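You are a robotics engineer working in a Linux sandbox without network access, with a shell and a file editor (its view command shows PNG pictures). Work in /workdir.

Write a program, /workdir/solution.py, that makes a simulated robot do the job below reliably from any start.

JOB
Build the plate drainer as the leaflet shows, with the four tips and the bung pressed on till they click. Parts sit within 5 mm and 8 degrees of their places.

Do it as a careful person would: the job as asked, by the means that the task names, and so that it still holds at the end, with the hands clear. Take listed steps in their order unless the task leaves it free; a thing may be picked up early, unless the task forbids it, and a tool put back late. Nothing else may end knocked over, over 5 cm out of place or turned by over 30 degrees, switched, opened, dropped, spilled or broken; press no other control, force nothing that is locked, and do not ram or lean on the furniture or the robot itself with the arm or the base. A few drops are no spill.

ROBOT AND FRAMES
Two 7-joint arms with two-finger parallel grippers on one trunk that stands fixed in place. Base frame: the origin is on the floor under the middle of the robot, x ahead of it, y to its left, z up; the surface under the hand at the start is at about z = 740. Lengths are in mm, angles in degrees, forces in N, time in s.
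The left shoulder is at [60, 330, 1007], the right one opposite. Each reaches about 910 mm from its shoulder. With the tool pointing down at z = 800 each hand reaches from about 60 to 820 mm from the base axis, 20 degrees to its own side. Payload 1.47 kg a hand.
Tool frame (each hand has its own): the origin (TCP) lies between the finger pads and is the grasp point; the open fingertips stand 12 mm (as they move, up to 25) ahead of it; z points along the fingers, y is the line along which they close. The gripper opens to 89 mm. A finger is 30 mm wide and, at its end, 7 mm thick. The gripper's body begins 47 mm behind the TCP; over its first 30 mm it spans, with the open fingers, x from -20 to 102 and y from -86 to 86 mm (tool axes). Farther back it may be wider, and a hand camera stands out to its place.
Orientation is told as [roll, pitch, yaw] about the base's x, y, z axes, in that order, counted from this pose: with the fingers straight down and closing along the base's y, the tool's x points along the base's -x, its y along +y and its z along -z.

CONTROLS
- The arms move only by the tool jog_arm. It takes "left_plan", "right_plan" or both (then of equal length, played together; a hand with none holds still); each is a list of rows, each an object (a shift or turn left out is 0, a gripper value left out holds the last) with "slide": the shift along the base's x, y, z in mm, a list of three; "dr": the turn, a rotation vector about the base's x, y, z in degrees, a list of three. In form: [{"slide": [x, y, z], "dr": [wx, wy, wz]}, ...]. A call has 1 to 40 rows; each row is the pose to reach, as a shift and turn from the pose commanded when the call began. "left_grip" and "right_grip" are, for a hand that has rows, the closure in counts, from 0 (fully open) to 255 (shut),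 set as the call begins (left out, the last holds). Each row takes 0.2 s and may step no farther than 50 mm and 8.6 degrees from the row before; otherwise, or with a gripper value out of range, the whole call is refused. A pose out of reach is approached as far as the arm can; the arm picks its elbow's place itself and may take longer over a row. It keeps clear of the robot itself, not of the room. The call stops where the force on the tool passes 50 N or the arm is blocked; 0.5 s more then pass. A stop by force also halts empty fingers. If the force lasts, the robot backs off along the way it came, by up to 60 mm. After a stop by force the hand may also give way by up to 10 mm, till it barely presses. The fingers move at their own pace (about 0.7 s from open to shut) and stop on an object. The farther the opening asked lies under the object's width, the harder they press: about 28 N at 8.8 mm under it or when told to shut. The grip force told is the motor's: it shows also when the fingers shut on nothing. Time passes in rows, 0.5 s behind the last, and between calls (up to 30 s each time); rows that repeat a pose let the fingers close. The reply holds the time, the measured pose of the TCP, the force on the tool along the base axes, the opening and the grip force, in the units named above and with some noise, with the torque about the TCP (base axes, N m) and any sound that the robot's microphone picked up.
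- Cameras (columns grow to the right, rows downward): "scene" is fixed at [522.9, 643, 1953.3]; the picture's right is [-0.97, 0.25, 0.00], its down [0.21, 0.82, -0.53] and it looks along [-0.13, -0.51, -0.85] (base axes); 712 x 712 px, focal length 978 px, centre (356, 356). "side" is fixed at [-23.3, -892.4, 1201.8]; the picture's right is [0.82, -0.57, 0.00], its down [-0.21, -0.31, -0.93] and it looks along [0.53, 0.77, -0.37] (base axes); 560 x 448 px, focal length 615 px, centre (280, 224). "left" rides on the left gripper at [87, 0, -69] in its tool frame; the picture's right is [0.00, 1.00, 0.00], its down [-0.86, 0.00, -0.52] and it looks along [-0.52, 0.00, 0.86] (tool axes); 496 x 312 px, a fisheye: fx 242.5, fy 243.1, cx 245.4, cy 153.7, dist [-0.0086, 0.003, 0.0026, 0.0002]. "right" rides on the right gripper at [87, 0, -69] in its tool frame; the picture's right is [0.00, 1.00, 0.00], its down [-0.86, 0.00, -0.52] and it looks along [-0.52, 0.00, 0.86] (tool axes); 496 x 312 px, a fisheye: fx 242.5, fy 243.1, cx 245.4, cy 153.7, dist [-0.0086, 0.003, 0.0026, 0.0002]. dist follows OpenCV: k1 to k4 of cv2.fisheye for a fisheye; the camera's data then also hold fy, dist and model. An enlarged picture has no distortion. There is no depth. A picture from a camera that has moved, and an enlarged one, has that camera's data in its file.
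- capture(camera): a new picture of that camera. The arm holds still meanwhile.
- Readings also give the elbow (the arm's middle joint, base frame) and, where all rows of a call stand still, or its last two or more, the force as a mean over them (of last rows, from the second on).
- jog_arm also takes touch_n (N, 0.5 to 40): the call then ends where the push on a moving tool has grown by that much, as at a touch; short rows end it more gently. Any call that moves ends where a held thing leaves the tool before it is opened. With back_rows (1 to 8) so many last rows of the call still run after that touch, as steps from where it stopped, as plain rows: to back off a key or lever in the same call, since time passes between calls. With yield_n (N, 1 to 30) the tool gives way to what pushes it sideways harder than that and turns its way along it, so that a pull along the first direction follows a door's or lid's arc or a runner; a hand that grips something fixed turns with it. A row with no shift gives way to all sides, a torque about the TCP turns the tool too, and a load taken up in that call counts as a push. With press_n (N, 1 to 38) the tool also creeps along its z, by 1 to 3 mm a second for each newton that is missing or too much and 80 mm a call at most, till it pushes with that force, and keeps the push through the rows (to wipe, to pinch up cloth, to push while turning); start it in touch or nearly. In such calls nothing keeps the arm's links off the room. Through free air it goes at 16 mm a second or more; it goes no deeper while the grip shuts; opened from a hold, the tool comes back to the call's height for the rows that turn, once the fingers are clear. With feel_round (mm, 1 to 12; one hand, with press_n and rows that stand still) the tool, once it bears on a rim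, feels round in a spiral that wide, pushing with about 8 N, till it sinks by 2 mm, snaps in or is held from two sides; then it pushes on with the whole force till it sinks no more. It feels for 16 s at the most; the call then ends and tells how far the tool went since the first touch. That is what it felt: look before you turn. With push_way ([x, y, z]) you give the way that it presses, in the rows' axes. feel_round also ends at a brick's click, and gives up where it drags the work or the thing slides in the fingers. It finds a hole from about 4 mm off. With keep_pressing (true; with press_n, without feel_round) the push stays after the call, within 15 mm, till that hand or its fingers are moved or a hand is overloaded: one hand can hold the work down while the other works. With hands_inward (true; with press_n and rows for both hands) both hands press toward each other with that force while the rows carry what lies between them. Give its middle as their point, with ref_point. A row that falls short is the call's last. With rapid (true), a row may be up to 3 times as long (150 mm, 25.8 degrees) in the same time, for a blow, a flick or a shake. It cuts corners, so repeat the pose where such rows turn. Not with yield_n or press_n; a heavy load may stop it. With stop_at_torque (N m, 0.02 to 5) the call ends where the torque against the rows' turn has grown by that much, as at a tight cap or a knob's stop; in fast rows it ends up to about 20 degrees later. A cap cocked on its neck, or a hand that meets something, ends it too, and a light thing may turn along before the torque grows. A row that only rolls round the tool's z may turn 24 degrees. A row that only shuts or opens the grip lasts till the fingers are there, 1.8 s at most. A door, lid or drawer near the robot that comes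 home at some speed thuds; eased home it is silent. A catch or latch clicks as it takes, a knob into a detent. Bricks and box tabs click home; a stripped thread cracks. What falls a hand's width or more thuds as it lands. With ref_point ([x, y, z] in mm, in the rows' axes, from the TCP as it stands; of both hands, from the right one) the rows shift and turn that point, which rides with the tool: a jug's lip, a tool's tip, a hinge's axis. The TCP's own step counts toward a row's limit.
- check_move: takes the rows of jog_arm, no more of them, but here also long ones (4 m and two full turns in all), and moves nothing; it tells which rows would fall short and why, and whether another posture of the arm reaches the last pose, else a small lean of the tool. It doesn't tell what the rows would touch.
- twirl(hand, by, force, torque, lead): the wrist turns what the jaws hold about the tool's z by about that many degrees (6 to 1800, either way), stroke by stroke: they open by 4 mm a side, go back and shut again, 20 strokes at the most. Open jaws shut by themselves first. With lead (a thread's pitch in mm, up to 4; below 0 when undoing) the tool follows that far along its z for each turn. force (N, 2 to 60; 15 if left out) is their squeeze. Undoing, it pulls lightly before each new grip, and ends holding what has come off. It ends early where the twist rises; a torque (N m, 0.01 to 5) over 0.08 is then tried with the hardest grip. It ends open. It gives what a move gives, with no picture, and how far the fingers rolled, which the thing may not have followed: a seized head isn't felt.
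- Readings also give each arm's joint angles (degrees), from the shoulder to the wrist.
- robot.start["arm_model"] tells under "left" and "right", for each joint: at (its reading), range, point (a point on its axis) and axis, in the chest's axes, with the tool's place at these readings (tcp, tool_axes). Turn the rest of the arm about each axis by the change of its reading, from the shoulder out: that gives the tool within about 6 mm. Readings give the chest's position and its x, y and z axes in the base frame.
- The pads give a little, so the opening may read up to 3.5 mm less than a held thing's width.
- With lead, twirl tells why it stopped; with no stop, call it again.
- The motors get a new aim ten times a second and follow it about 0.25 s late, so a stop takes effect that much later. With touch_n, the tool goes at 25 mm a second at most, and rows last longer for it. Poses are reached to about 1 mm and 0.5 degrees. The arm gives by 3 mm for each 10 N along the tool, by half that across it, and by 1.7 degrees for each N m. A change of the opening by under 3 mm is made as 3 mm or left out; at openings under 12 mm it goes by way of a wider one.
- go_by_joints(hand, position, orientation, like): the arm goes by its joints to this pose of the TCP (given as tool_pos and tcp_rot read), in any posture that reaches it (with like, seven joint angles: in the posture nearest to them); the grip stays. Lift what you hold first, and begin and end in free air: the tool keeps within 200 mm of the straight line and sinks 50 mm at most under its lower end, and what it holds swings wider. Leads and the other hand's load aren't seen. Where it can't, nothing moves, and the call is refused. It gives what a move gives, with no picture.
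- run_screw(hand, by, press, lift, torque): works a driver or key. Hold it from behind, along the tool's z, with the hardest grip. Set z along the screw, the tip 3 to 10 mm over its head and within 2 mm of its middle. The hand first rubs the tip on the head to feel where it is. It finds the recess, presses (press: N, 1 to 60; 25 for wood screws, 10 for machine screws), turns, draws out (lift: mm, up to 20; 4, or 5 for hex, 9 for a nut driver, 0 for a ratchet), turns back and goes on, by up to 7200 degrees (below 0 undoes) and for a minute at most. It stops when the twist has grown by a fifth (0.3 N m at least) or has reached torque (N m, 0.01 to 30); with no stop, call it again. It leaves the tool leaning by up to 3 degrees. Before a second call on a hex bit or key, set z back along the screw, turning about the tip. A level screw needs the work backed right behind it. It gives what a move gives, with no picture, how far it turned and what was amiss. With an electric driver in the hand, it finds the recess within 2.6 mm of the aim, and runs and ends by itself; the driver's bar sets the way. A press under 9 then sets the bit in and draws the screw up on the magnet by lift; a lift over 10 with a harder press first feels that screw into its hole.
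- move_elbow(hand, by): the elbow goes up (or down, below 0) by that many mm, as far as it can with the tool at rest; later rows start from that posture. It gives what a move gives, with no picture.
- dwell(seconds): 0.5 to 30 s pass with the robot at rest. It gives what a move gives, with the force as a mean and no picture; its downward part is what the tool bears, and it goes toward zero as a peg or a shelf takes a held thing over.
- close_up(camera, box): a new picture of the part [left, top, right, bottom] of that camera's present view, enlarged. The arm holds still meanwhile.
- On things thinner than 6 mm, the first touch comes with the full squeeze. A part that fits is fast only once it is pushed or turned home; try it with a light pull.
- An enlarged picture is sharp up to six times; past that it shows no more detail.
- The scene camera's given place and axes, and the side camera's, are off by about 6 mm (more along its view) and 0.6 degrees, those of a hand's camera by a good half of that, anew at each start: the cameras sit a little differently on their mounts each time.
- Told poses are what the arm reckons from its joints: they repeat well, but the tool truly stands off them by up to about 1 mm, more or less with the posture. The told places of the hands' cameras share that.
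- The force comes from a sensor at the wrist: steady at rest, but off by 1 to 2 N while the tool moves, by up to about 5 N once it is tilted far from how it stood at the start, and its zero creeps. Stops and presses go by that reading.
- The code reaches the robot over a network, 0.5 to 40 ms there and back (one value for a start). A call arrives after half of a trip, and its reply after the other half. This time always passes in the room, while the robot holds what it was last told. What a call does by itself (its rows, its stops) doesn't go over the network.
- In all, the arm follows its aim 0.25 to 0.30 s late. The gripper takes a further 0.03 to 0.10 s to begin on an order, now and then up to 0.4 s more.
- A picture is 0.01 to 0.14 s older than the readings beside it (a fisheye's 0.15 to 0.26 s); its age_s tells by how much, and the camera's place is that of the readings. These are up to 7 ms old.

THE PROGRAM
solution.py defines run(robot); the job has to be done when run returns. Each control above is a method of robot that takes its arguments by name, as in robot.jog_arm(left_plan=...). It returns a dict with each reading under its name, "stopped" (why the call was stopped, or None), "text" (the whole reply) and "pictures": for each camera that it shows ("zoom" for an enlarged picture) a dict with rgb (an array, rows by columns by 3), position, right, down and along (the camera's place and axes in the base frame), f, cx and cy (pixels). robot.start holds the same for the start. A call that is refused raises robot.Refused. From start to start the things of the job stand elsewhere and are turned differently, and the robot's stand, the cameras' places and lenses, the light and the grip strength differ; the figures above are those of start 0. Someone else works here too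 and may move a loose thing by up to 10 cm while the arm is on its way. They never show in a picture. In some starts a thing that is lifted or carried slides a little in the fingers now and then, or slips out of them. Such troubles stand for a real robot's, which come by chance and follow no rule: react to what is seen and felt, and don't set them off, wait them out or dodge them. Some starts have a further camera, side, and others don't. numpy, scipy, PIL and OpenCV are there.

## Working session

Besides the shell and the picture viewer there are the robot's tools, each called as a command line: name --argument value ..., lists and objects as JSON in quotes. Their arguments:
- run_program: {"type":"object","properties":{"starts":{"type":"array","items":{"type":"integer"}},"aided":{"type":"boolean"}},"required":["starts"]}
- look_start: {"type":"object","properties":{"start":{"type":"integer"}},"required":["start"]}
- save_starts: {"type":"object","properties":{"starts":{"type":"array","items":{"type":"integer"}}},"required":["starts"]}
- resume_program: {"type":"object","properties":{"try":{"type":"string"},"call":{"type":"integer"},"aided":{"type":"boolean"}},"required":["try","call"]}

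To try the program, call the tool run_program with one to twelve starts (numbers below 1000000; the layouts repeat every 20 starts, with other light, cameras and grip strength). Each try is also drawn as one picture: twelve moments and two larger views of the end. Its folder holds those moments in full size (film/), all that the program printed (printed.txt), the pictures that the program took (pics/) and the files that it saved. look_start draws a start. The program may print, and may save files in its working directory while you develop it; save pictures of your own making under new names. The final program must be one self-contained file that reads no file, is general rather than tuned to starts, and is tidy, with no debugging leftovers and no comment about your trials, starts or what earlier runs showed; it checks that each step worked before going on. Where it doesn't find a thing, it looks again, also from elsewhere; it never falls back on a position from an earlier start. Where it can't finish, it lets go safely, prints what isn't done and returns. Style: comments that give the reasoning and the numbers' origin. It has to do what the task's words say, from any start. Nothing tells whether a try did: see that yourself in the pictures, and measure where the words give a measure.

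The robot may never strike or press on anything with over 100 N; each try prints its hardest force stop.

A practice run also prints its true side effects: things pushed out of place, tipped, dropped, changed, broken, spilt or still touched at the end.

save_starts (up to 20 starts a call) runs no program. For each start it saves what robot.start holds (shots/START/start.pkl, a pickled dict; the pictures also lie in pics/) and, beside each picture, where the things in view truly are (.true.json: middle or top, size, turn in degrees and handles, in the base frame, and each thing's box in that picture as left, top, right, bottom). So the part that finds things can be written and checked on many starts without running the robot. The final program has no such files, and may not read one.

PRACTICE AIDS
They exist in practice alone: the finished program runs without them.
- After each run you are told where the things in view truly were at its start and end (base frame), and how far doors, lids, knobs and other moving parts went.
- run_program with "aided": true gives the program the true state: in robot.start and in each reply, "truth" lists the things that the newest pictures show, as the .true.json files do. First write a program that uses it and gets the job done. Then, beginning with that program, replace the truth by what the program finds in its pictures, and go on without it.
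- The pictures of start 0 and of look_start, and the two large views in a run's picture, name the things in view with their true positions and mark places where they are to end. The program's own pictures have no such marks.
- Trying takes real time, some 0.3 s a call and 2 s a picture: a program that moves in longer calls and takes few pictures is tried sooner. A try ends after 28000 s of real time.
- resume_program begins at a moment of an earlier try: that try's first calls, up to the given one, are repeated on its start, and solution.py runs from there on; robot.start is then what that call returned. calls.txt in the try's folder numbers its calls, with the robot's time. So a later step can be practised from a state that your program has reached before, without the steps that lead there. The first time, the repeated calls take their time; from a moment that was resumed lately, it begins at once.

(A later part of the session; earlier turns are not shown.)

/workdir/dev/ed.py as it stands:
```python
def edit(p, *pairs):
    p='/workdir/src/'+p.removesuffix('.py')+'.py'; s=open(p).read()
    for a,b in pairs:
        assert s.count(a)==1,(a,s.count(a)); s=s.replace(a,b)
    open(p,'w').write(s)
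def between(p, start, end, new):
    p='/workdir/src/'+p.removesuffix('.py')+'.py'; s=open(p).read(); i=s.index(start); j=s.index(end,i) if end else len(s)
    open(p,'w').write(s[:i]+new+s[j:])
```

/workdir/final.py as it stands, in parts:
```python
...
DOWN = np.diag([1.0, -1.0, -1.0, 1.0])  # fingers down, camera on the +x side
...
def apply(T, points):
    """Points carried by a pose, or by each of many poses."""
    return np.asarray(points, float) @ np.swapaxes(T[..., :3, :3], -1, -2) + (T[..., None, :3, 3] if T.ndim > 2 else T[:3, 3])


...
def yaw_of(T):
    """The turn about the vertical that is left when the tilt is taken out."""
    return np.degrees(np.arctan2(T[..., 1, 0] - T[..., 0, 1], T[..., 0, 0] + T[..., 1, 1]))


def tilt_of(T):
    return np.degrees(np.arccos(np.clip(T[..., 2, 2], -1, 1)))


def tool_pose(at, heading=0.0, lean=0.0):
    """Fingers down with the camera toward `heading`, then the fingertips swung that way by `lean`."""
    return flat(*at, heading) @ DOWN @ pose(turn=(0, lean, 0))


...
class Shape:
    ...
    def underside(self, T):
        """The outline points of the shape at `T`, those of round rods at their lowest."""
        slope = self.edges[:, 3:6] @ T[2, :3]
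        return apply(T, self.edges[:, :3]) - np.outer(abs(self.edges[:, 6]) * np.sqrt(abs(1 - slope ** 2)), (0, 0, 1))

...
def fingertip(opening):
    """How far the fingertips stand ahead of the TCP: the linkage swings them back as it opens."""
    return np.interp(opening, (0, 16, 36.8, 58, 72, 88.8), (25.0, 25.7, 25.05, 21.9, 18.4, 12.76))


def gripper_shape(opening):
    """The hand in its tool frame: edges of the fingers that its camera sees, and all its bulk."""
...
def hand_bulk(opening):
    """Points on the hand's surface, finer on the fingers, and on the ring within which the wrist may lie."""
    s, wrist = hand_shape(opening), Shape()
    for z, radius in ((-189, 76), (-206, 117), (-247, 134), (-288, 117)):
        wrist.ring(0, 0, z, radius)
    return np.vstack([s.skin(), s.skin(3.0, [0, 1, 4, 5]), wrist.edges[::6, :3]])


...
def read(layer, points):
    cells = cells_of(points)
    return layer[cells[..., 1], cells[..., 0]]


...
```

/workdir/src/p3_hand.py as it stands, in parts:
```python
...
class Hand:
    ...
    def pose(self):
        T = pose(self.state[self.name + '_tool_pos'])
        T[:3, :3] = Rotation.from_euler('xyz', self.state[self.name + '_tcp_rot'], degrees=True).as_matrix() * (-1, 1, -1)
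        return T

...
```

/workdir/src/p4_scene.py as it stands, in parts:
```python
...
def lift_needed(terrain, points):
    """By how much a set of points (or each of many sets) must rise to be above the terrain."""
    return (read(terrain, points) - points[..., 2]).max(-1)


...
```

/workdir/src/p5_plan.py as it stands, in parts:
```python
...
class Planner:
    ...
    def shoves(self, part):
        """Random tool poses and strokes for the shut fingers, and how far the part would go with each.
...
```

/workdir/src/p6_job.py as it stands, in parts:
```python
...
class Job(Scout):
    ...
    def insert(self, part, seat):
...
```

```bash
cd /workdir && cat > tmp/edit.py <<'E'
import sys; sys.path.insert(0,'dev')
from ed import *
between('p5_plan', "    def shoves(", "        ends, cramp =", '''    def shoves(self, part, terrain):
        """Yields tool poses and strokes for the shut fingers, and how far the part would go with each; ever longer ones.

        They are drawn at random. Some push the part from behind. The others press on its top and drag it, which
        also works by a wall; a part that rolls then goes half as far, and has to stay under the fingertips.
        """
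        random, count, shape = np.random.default_rng(len(self.failed)), 100000, part.kind.shape
        yaw = yaw_of(self.scene.things[0].pose)  # the narrow lanes run along the base
        tools = random.choice([tool_pose((0, 0, 0), yaw + heading, lean) for heading in range(0, 360, 10)
                               for lean in (-25, -7, 0, 0, 7, 15, 30, 45)], count)
        ways = np.radians(yaw + np.arange(0, 360, 3))
        ways, k = np.c_[np.cos(ways), np.sin(ways), 0 * ways], random.integers(len(ways), size=count)
        lower = shape.underside(part.pose)
        upper, outline = 2 * part.points - lower, part.points - part.middle
        face = apply(tools, [(x, y, fingertip(0)) for x in (-15, 15) for y in (-7, 7)])

        rear = np.where(abs(np.cross(Z, ways) @ outline.T) < 12, -ways @ outline.T, -40).max(1) + abs(shape.edges[:, 6]).max()
        along, behind = ways[k], rear[k] + np.einsum('npi,ni->np', face - face.mean(1, keepdims=True), ways[k]).max(1) + 3
        pushing = part.middle - behind[:, None] * along - face.mean(1) + random.uniform(-6, 6, (count, 1)) * np.cross(Z, along)
        pushing[:, 2] = lower[:, 2].min() + random.uniform(2, min(np.ptp(np.r_[lower, upper][:, 2]) - 3, 16), count) - face[..., 2].min(1)

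        contact = random.uniform((-10, -5, fingertip(0)), (10, 5, fingertip(0)), (count, 3))
        dragging = random.choice(upper[upper[:, 2] > upper[:, 2].max() - 1.5], count) - (tools[:, :3, :3] @ contact[..., None])[..., 0]
        drags = (tilt_of(tools @ DOWN) < 16) & (random.random(count) < 0.7)
        across = np.cross(Z, part.pose[:3, 2]) * (part.kind.turns == 24 and 45 < tilt_of(part.pose) < 135)
        lag = 0.5 * np.outer(drags * (along @ across), across)
        tools[:, :3, 3] = np.where(drags[:, None], dragging, pushing)

        def blocked(shifts):
            points = part.points[::1 + len(lower) // 60]
            return (read(terrain, points + shifts[..., None, :]) > points[:, 2] + 2.5).mean(-1)

        n, corners = np.arange(count), gripper_shape(0).boxes
        for length in range(0, 141, 5):
            n = n[(abs(contact[n] - length * (lag[n, None] @ tools[n, :3, :3])[:, 0])[:, :2] < (11, 6)).all(1)]
            for bulk, most in ((corners[[0, 4]], 40000), (corners, 6000), (hand_bulk(0)[::5], 1500)):
                n = n[lift_needed(terrain, apply(tools[n], bulk.reshape(-1, 3)) + length * along[n, None]) < 0][:most]
            n = n[blocked(length * (along - lag)[n]) <= blocked(0 * X) + 0.03]
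            if length in (15, 25, 40, 70, 100, 140):
                yield tools[n], length * along[n], (length - 3 * ~drags[n, None]) * (along - lag)[n]

    def by_shoving(self, part):
        """The shove that brings a part to where a pinch fits, else the one that gains most room; None if there is none."""
        terrain, points = self.scene.terrain(part, clutter=0), part.points[::10]
        tools, strokes, shifts = map(np.concatenate, zip(*self.shoves(part, terrain)))
''')
E
python3 tmp/edit.py && python3 tmp/y3.py
```

```text
023_start1 29 tip [434. 212. 748.] 91.40446382618943
   left at [-174.   -7.    8.] hd 140 lean 7 cost 13.4 SHOVE [-15.   2.   0.] -> [-13.  -2.   0.] 2.6s
   right at [-172.  -19.    7.] hd 140 lean 7 cost 14.1 SHOVE [15. -1. -0.] -> [13.  3.  0.] 2.8s
   right at [-175.   -6.    7.] hd -140 lean 7 cost 14.0 SHOVE [-15.  -1.   0.] -> [-13.  -4.   0.] 2.7s
   left at [-171.  -20.   11.] hd 90 lean 7 cost 12.5 SHOVE [15. -0. -0.] -> [13.  3.  0.] 4.2s
   left at [-174.   -7.    7.] hd -50 lean 15 cost 13.5 SHOVE [15. -3. -0.] -> [12.  2.  0.] 2.4s
   right at [-176.    6.    7.] hd -90 lean 25 cost 13.7 SHOVE [-15.   0.   0.] -> [-12.   0.   0.] 2.7s
   right at [-176.   -6.    7.] hd 30 lean 7 cost 14.1 SHOVE [-15.  -1.   0.] -> [-13.  -4.   0.] 2.6s
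   left at [-172.  -19.    7.] hd -180 lean 7 cost 13.8 SHOVE [15. -0. -0.] -> [13.  3.  0.] 2.7s
   right at [-175.   -7.    7.] hd -170 lean 7 cost 13.9 SHOVE [-15.   0.   0.] -> [-13.  -3.   0.] 2.8s
   right at [-172.  -19.    7.] hd -170 lean 7 cost 17.6 SHOVE [15. -0. -0.] -> [13.  3.  0.] 2.8s
  FAILED
023_start1 38 tip [490.   8. 756.] 1.4237664904834995
   left at [29. 53. 15.] hd 0 lean 0 cost 11.0 SHOVE [-15.   0.   0.] -> [-12.   0.   0.] 4.0s
   left at [29. 41. 15.] hd 91 lean 0 cost 21.2 SD 2.8s
   right at [-65. 151.   8.] hd 151 lean 12 cost 3.1 direct 0.4s
  done
023_start11 31 tip [ 378. -160.  755.] 89.78992290363584
   left at [-84.  85.  15.] hd 100 lean 25 cost 13.2 SHOVE [ 36. -17.   0.] -> [ 33. -16.   0.] 3.1s
   left at [-97.  50.  15.] hd 93 lean 5 cost 30.5 HO 1.9s
  done
023_start1 53 holder [ 438. -154.  790.] 52.910073519478736
   right at [193.   3.  49.] hd -2 lean 53 cost 5.6 direct 0.4s
  done
```

```bash
cd /workdir && ls && wc -l src/*.py && cat src/p5_plan.py
```

```text
dev
final.py
mk.sh
mont.py
pics
runs
shots
solution.py
src
src_bak_021
src_bak_023
src_v1
start0
tmp
    32 src/dbg0.py
    72 src/dbg1.py
    15 src/e_drop.py
    31 src/e_drop2.py
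    19 src/e_joints.py
    17 src/e_lean.py
    25 src/e_meet.py
    15 src/e_press.py
    11 src/e_slide.py
    38 src/e_survey.py
   370 src/p1_geom.py
   141 src/p1b_kit.py
   195 src/p2_view.py
   133 src/p2b_search.py
   116 src/p2c_hunt.py
   194 src/p3_hand.py
   189 src/p4_scene.py
   304 src/p5_plan.py
   658 src/p6_job.py
  2575 total


# ---------------------------------------------------------------- choosing hand and grasp

@dataclass
class Plan:
    """Who picks which part, and how. With `via`, the part is first brought to that pose: to be handed
    over to `taker` with the grasp `second`, or else to be set down. With `stroke`, it is only shoved there."""
    cost: float
    hand: Hand = None
    part: Thing = None
    grasp: Grasp = None
    via: np.ndarray = None
    taker: Hand = None
    second: Grasp = None
    stroke: np.ndarray = None


def cheaper(*plans):
    return min(plans, key=lambda plan: plan.cost)


def cruising(T, points):
    """The pose straight above or below `T` at which these points in it clear everything."""
    return raised(T, CRUISE - apply(T, points)[:, 2].min())


# Where the hands may meet, their fingertips' middle: the y axis runs from the right hand to the left.
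MEETINGS = np.array([flat(x, y, 950, yaw) @ pose(turn=(0, spin, 0)) for x in (340, 410, 480) for y in (-100, 0, 100)
                     for yaw in (-25, 0, 25) for spin in range(0, 360, 30)])


class Planner:
    def __init__(self, scene, hands):
        self.scene, self.hands = scene, hands
        self.failed = []  # (hand, tool pose) of picks that did not work

    def effort(self, hand, tools):
        """At these poses and on the way down to them."""
        above = tools.copy()
        above[..., 2, 3] = np.maximum(tools[..., 2, 3], CRUISE + 28)
        cost = np.maximum(hand.effort(tools), hand.effort(above))
        for T in [T for by, T in self.failed if by is hand]:
            cost = cost + 12 * ((norm(tools[..., :3, 3] - T[:3, 3], axis=-1) < 15) & (abs(tools - T)[..., :3, :3].max((-1, -2)) < 0.4))
        return cost

    def crowding(self, part, where, grasp):
        """On the hand's way in and once it has shut. The last 2 mm are left out: the fingertips may end on what bears the part."""
        cost, upright = 0, min(abs(where[2, 2]), where[2, :3] @ grasp.back) > 0.99
        for by in (0,) if upright else (0, 15, 35, 70):
            cost = max(cost, self.scene.crowding(raised(where @ grasp.backed(by), 2), grasp.opening, part))
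            if cost == np.inf or gap_to(part.kind.shape, apply(grasp.backed(by), hand_bulk(grasp.opening))) < 1.5:
                return np.inf
        if part.fallen and self.scene.crowding(raised(where @ grasp.tool, 2), grasp.width, part) == np.inf:
            return np.inf
        return cost

    def best_turn(self, hand, part, where, grasp):
        """The (cost, turn) that suits the hand best, of the turns that leave a part at `where` the same."""
        turns, best = part.kind.symmetries, (np.inf, None)
        efforts = self.effort(hand, where @ turns @ grasp.tool)
        for k in np.argsort(efforts):
            if efforts[k] < best[0]:
                cost = efforts[k] + self.crowding(part, where, grasp.turned(turns[k]))
                best = (cost, turns[k]) if cost < best[0] else best
        return best

    def plan(self, seat):
        """Straight to the seat if that can be done, else by way of the other hand, else by way of a better place."""
        parts = self.scene.loose(seat.kind)
        parts = [part for part in parts if part.fallen][:1] or parts

        @functools.cache
        def at_seat(hand, grasp):
            return grasp.cost + self.best_turn(hand, parts[0], seat.pose, grasp)[0]

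        best = self.direct(parts, at_seat)
        if best.cost > 20:
            best = cheaper(best, self.by_other_hand(parts[0], at_seat))
        if best.hand is None:
            best = self.by_better_place(parts[0])
        misses = sum(norm(T[:3, 3] - parts[0].middle) < 60 for _, T in self.failed)
        if parts[0].parent is None and (best.hand is None or misses % 4 == 3):
            best = self.by_shoving(parts[0]) or best
        if best.hand is None:
            raise Trouble(f'no hand can get at the {seat.kind.name}')
        return best

    def direct(self, parts, at_seat):
        best = Plan(np.inf)
        for grasp, hand, part in itertools.product(parts[0].kind.grasps, self.hands, parts):
            # A parked hand has to change places first. A part at the end of a row comes out more freely.
            cost = 0.4 * (abs(hand.pose[1, 3]) > 480) + sum(norm(other.middle - part.middle) < 50 for other in parts)
            if cost + grasp.cost < best.cost and cost + at_seat(hand, grasp) < best.cost:
                more, turn = self.best_turn(hand, part, part.pose, grasp)
                if turn is not None:
                    best = cheaper(best, Plan(cost + at_seat(hand, grasp) + more, hand, part, grasp.turned(turn)))
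        return best

    def pinches(self, part, hands):
        """Yields the ways to pick a part up as it lies, about in the order of their cost.

        They are drawn at random: the hand leans, the fingertips `bite` past the pinched point, which lies
        `aside` of the fingers' middle, and the fingers open by more or less `slack`.
        """
        random, count, up = np.random.default_rng(len(self.failed)), 40000, part.pose[2, :3]
        points, axes, widths, extras = map(np.array, zip(*part.kind.pinches))
        odds = np.exp(-(axes @ up / 0.3) ** 2 - extras / 8) * (abs(axes @ up) < 0.65)
        k = random.choice(len(odds), count, p=odds / odds.sum())
        axes, widths, slope = axes[k] * random.choice([-1, 1], (count, 1)), widths[k], axes[k] @ up
        lean, bite, aside, slack = (random.choice(values, count) for values in (
            np.arange(-30, 55, 7.5), (2, 3, 4, 5, 6, 8, 12), (-12, -6, 0, 6, 12), (5, 8, 11)))
        backs = unit(np.cross(axes, np.cross(up, axes)))
        tools = frame(points[k], axes, Rotation.from_rotvec(lean[:, None] * axes, degrees=True).apply(-backs))
        tools[:, :3, 3] += aside[:, None] * tools[:, :3, 0] + (bite - fingertip(widths))[:, None] * tools[:, :3, 2]
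        own = extras[k] + (slope / 0.2) ** 2 + (lean / 20) ** 2 + abs(aside) / 8 + 8 / bite + (11 - slack) / 2.5
        costs = np.array([self.effort(hand, part.pose @ tools) for hand in hands]) + own
        terrain = self.scene.terrain(part, clutter=0)
        for opening in np.unique(widths + slack):  # the map of heights quickly sorts out those that collide
            rest = np.flatnonzero((widths + slack == opening) & np.isfinite(costs).any(0))
            for bulk in (gripper_shape(opening).boxes.reshape(-1, 3), hand_bulk(opening)[::5]):
                hit = lift_needed(terrain, apply(part.pose @ tools[rest], bulk)) > 1.5
                costs[:, rest[hit]], rest = np.inf, rest[~hit]
        # Of pinches that are much alike, the cheapest that fits stands for all.
        families = np.rint(np.c_[tools[:, :3, 1], points[k] / 4, (lean + 1) / 15, aside / 13, bite > 4.5])
        tries = collections.Counter()
        for side, n in zip(*np.unravel_index(np.argsort(costs, axis=None)[:np.isfinite(costs).sum()], costs.shape)):
            family = side, *families[n]
            tries[family] += 1
            for back in (backs[n], -tools[n, :3, 2]) if tries[family] < 4 else ():
                grasp = Grasp(tools[n], widths[n], widths[n] + slack[n], own[n], back)
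                if (crowding := self.crowding(part, part.pose, grasp)) < np.inf:
                    tries[family] = np.inf
                    yield costs[side, n], Plan(costs[side, n] + crowding, hands[side], part, grasp)
                    break

    def meeting(self, plan, taker, second, risk):
        """The plan, ending with a hand-over at the place that suits both arms best."""
        left, right = (plan.grasp, second)[::plan.hand.side]
        across = unit(right.tool[:3, 2] - left.tool[:3, 2])
        up = unit(np.cross(across, np.cross(0.001 * left.tool[:3, 0] - left.tool[:3, 2], across)))  # also if they face each other
        poses = MEETINGS @ inv(frame((left.tool[:3, 3] + right.tool[:3, 3]) / 2, across, up))
        costs = plan.hand.effort(poses @ plan.grasp.tool) + taker.effort(poses @ second.tool) + read(risk, MEETINGS[:, :3, 3]) / 3
        return replace(plan, cost=plan.cost + costs.min(), via=poses[costs.argmin()], taker=taker, second=second)

    @staticmethod
    def fit_together(first, second):
        """Whether two hands can hold a part, and come and go along their fingers. Their bodies are known less well."""
        points, shape = hand_bulk(second.opening), hand_shape(first.opening)
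        for one, two in ((0, 0), (0, 15), (15, 0), (0, 40), (40, 0)):
            placed = apply(inv(first.tool @ pose((0, 0, -one))) @ second.tool @ pose((0, 0, -two)), points)
            if gap_to(shape, placed) < 2 or gap_to(shape, placed[points[:, 2] < -20]) < 8:
                return False
        return True

    def by_other_hand(self, part, at_seat):
        """One hand picks the part up as it lies and holds it out; the other takes it as it has to go in."""
        best, risk = Plan(np.inf), self.scene.risk(part)
        turns = part.kind.symmetries[::3 if part.kind.turns == 24 else 1]
        takers = {giver: taker for giver, taker in (self.hands, self.hands[::-1])
                  if min(at_seat(taker, grasp) for grasp in part.kind.grasps) < np.inf}
        for least, first in itertools.islice(self.pinches(part, list(takers)), 150 * bool(takers)):
            if least + 8 > best.cost:
                break
            taker = takers[first.hand]
            for grasp, turn in itertools.product(part.kind.grasps, turns):
                plan, second = replace(first, cost=first.cost + at_seat(taker, grasp) + 4), grasp.turned(turn)
                if plan.cost + 2 < best.cost and second.tool[:3, 2] @ first.grasp.tool[:3, 2] < 0.6:
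                    plan = self.meeting(plan, taker, second, risk)
                    if plan.cost < best.cost and self.fit_together(first.grasp, second):
                        best = plan
        if best.hand is not None:
            points = [apply(grasp.tool, hand_bulk(grasp.opening)) for grasp in (best.grasp, best.second)]
            best.via = cruising(best.via, np.vstack([*points, part.kind.shape.edges[:, :3]]))
        return best

    def by_better_place(self, part):
        best, spots = Plan(np.inf), self.free_spots(part)
        for least, plan in itertools.islice(self.pinches(part, self.hands), 100):
            if least + 8 > best.cost:
                break
            cost, where = self.resting_place(plan.hand, part, plan.grasp, spots)
            best = cheaper(best, replace(plan, cost=plan.cost + cost, via=where))
        return best

    def free_spots(self, part):
        """The terrain, and the places on it (with their costs) that have most room and that both hands reach well."""
        terrain = self.scene.terrain(part)
        room = CELL * cv2.distanceTransform(np.uint8(terrain <= TABLE) * self.scene.safe, cv2.DIST_L2, 5)[::8, ::8]
        places, room = GRID[::8, ::8][room > 12], room[room > 12]
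        tools = np.array([[tool_pose((*place, TABLE + 30), heading) for heading in (-60, 0, 60)] for place in places])
        costs = 250 / room + read(self.scene.risk(part), places) + sum(np.minimum(hand.effort(tools).min(1), 8) for hand in self.hands)
        best = np.argsort(costs)[:16]
        return widened(terrain, 8), places[best], costs[best] - costs.min()

    def resting_place(self, hand, part, grasp, spots):
        """The (cost, pose) at which to let go of a part so that it stands up, or at least lies on its side."""
        terrain, places, costs = spots
        shape = part.kind.shape
        poses = np.array([tool_pose((0, 0, 0), heading, lean) for heading in range(0, 360, 30)
                          for lean in (-28, -15, 0, 15, 30, 45, 55)]) @ inv(grasp.tool)
        own, points = shape.boxes.reshape(-1, 3), apply(grasp.tool, hand_bulk(grasp.opening)[::5])
        drop = np.maximum(apply(poses, own)[..., 2].min(1) - apply(poses, points)[..., 2].min(1), 0)
        poses[:, :2, 3] -= apply(poses, [shape.middle])[:, 0, :2]
        poses[:, 2, 3] += drop - apply(poses, own)[..., 2].min(1)
        poses = np.array([flat(*place, TABLE) @ poses for place in places])
        tilt = tilt_of(poses)
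        outcome = np.interp(tilt, (0, 15, 40, 90, 110, 135), (0, 1, 8, 14, 15, 28)) if part.kind.look else abs(tilt - 90) / 10
        costs = costs[:, None] + self.effort(hand, poses @ grasp.tool) + outcome + drop / 3
        costs[lift_needed(terrain, apply(poses, np.vstack([points, shape.edges[::3, :3]]))) > 2] = np.inf
        return costs.min(), poses.reshape(-1, 4, 4)[costs.argmin()]

    def shoves(self, part, terrain):
        """Yields tool poses and strokes for the shut fingers, and how far the part would go with each; ever longer ones.

        They are drawn at random. Some push the part from behind. The others press on its top and drag it, which
        also works by a wall; a part that rolls then goes half as far, and has to stay under the fingertips.
        """
        random, count, shape = np.random.default_rng(len(self.failed)), 100000, part.kind.shape
        yaw = yaw_of(self.scene.things[0].pose)  # the narrow lanes run along the base
        tools = random.choice([tool_pose((0, 0, 0), yaw + heading, lean) for heading in range(0, 360, 10)
                               for lean in (-25, -7, 0, 0, 7, 15, 30, 45)], count)
        ways = np.radians(yaw + np.arange(0, 360, 3))
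        ways, k = np.c_[np.cos(ways), np.sin(ways), 0 * ways], random.integers(len(ways), size=count)
        lower = shape.underside(part.pose)
        upper, outline = 2 * part.points - lower, part.points - part.middle
        face = apply(tools, [(x, y, fingertip(0)) for x in (-15, 15) for y in (-7, 7)])

        rear = np.where(abs(np.cross(Z, ways) @ outline.T) < 12, -ways @ outline.T, -40).max(1) + abs(shape.edges[:, 6]).max()
        along, behind = ways[k], rear[k] + np.einsum('npi,ni->np', face - face.mean(1, keepdims=True), ways[k]).max(1) + 3
        pushing = part.middle - behind[:, None] * along - face.mean(1) + random.uniform(-6, 6, (count, 1)) * np.cross(Z, along)
        pushing[:, 2] = lower[:, 2].min() + random.uniform(2, min(np.ptp(np.r_[lower, upper][:, 2]) - 3, 16), count) - face[..., 2].min(1)

        contact = random.uniform((-10, -5, fingertip(0)), (10, 5, fingertip(0)), (count, 3))
        dragging = random.choice(upper[upper[:, 2] > upper[:, 2].max() - 1.5], count) - (tools[:, :3, :3] @ contact[..., None])[..., 0]
        drags = (tilt_of(tools @ DOWN) < 16) & (random.random(count) < 0.7)
        across = np.cross(Z, part.pose[:3, 2]) * (part.kind.turns == 24 and 45 < tilt_of(part.pose) < 135)
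        lag = 0.5 * np.outer(drags * (along @ across), across)
        tools[:, :3, 3] = np.where(drags[:, None], dragging, pushing)

        def blocked(shifts):
            points = part.points[::1 + len(lower) // 60]
            return (read(terrain, points + shifts[..., None, :]) > points[:, 2] + 2.5).mean(-1)

        n, corners = np.arange(count), gripper_shape(0).boxes
        for length in range(0, 141, 5):
            n = n[(abs(contact[n] - length * (lag[n, None] @ tools[n, :3, :3])[:, 0])[:, :2] < (11, 6)).all(1)]
            for bulk, most in ((corners[[0, 4]], 40000), (corners, 6000), (hand_bulk(0)[::5], 1500)):
                n = n[lift_needed(terrain, apply(tools[n], bulk.reshape(-1, 3)) + length * along[n, None]) < 0][:most]
            n = n[blocked(length * (along - lag)[n]) <= blocked(0 * X) + 0.03]
            if length in (15, 25, 40, 70, 100, 140):
                yield tools[n], length * along[n], (length - 3 * ~drags[n, None]) * (along - lag)[n]

    def by_shoving(self, part):
        """The shove that brings a part to where a pinch fits, else the one that gains most room; None if there is none."""
        terrain, points = self.scene.terrain(part, clutter=0), part.points[::10]
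        tools, strokes, shifts = map(np.concatenate, zip(*self.shoves(part, terrain)))
        ends, cramp = tools.copy(), self.scene.risk(part) / 2
        ends[:, :3, 3] += strokes
        for height, need in ((5, 15), (60, 60)):
            room = CELL * cv2.distanceTransform(np.uint8(terrain < points[:, 2].min() + height), cv2.DIST_L2, 5)
            cramp = cramp + 12 * np.exp(-room / need)
        costs = np.array([np.maximum(self.effort(hand, tools), self.effort(hand, ends)) / 3 for hand in self.hands]) \
            + read(cramp, points + shifts[:, None]).mean(1) + (tilt_of(tools @ DOWN) / 25) ** 2 + norm(strokes, axis=1) / 100
        plans, where = {}, part.pose
        for side, n in zip(*np.unravel_index(np.argsort(costs, axis=None)[:np.isfinite(costs).sum()], costs.shape)):
            grasp = Grasp(inv(where) @ tools[n], 0, 0)
            plans.setdefault(tuple(shifts[n] // 15), Plan(costs[side, n], self.hands[side], part, grasp, pose(shifts[n]) @ where, stroke=strokes[n]))
        try:
            for plan in list(plans.values())[:10]:
                part.put(plan.via, None)
                if next(self.pinches(part, self.hands), None):
                    return plan
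        finally:
            part.put(where, None)
        return next(iter(plans.values()), None)

    def side_view(self, hand, part):
        """The tool pose from which a free hand sees most squarely what the other one holds, or None."""
        holder = part.parent
        tools = np.array([tool_pose((0, 0, 0), heading, lean) for heading in range(0, 360, 15) for lean in (-28, -14, 0)] * 2)
        cameras, distances = tools @ hand.mount, np.repeat([310, 380], len(tools) // 2)
        tools[:, :3, 3] = part.middle - distances[:, None] * cameras[:, :3, 2] - cameras[:, :3, 3]
        tools[:, 2, 3] = np.maximum(tools[:, 2, 3], CRUISE + 28)
        toward_own_side = (tools[:, 1, 3] - holder.pose[1, 3]) * hand.side
        costs = hand.effort(tools) / 2 - 12 * abs(cameras[:, :3, 2] @ holder.pose[:3, 1]) + distances / 40 - toward_own_side / 40
        for T in tools[np.argsort(costs)[:np.isfinite(costs).sum()]]:
            points = apply(inv(holder.pose) @ T, hand_bulk(89))
            if self.scene.crowding(T, 89) < 2.5 and hand_shape(round(holder.opening)).distance(points[::5]) > 25:
                return T
        return None

    def viewpoint(self, hand, target, azimuth):
        """The (cost, tool pose) for a look at the target from above and from that side."""
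        tools = np.array([cruising(tool_pose((0, 0, 0), heading, lean), [(-16, 0, 26)])
                          for heading in range(0, 360, 20) for lean in (0, 15, 30)])
        tools, radii = np.tile(tools, (4, 1, 1)), np.repeat([150, 110, 70, 20], len(tools))
        eyes = target[:2] + radii[:, None] * flat(0, 0, 0, azimuth)[:2, 0]
        tools[:, :2, 3] = eyes - (tools @ hand.mount)[:, :2, 3]
        cameras = tools @ hand.mount
        aside = angle_between(unit(target - cameras[:, :3, 3]), cameras[:, :3, 2])
        costs = hand.effort(tools) / 2 + (aside / 18) ** 2 + (150 - radii) / 25
        return next(((costs[k], tools[k]) for k in np.argsort(costs)
                     if costs[k] < 15 and self.scene.crowding(tools[k], 89) < 2.5), (15, None))
```

```bash
cd /workdir && cat tmp/y3.py && cat mk.sh
```

```text
import sys; sys.path.insert(0,'dev')
from mock import *
def go(j,part):
    seat=next(s for s in j.scene.open_seats() if s.kind is part.kind); m=mock(j); plan=j.planner.plan; log=[]
    for h in j.hands: h.state[h.name+'_joint angles']=[0]*5+[70,h.roll(h.pose)*h.roll_sign]
    def pl(seat):
        t=time.time(); p=plan(seat); T=p.part.pose@p.grasp.tool@DOWN; loc=apply(inv(j.base.pose),p.part.middle)
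        print('  ',p.hand.name,'at',np.round(loc),'hd %.0f lean %.0f cost %.1f'%(wrap(yaw_of(T)-yaw_of(j.base.pose)),tilt_of(T),p.cost),'SHOVE %s -> %s'%(np.round(p.stroke),np.round(p.via[:3,3]-p.part.pose[:3,3])) if p.stroke is not None else 'HO' if p.taker else 'SD' if p.via is not None else 'direct','%.1fs'%(time.time()-t),flush=True); return p
    j.planner.plan=pl
    try:
        for k in range(20):
            if seat.part is None: j.advance(seat)
    except (Trouble,Hopeless) as e: print('   **',e)
    print('  done' if seat.part else '  FAILED')
if __name__=='__main__':
  for d,n in (('023_start1',29),('023_start1',38),('023_start11',31),('023_start1',53)):
    j,S=job_at('runs/'+d,n); parts=[t for t in j.scene.things if t.fallen]; part=parts[-1] if n!=38 else min(parts,key=lambda p:norm(p.middle[:2]-(490,8)))
    if n==53: part=j.scene.loose(HOLDER)[0]; part.put(part.pose@HOLDER.turned((0,180,0)),None)
    for p in parts: p.fallen=p is part
    print(d,n,part.kind.name,np.round(part.middle),tilt_of(part.pose)); go(j,part)
#!/bin/sh
cd /workdir/src
cat p1_geom.py p1b_kit.py p2_view.py p2b_search.py p2c_hunt.py p3_hand.py p4_scene.py p5_plan.py p6_job.py > ../final.py
cat ../final.py dbg0.py dbg1.py "$@" > ../solution.py
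cd ..; python3 -c "import solution"
```

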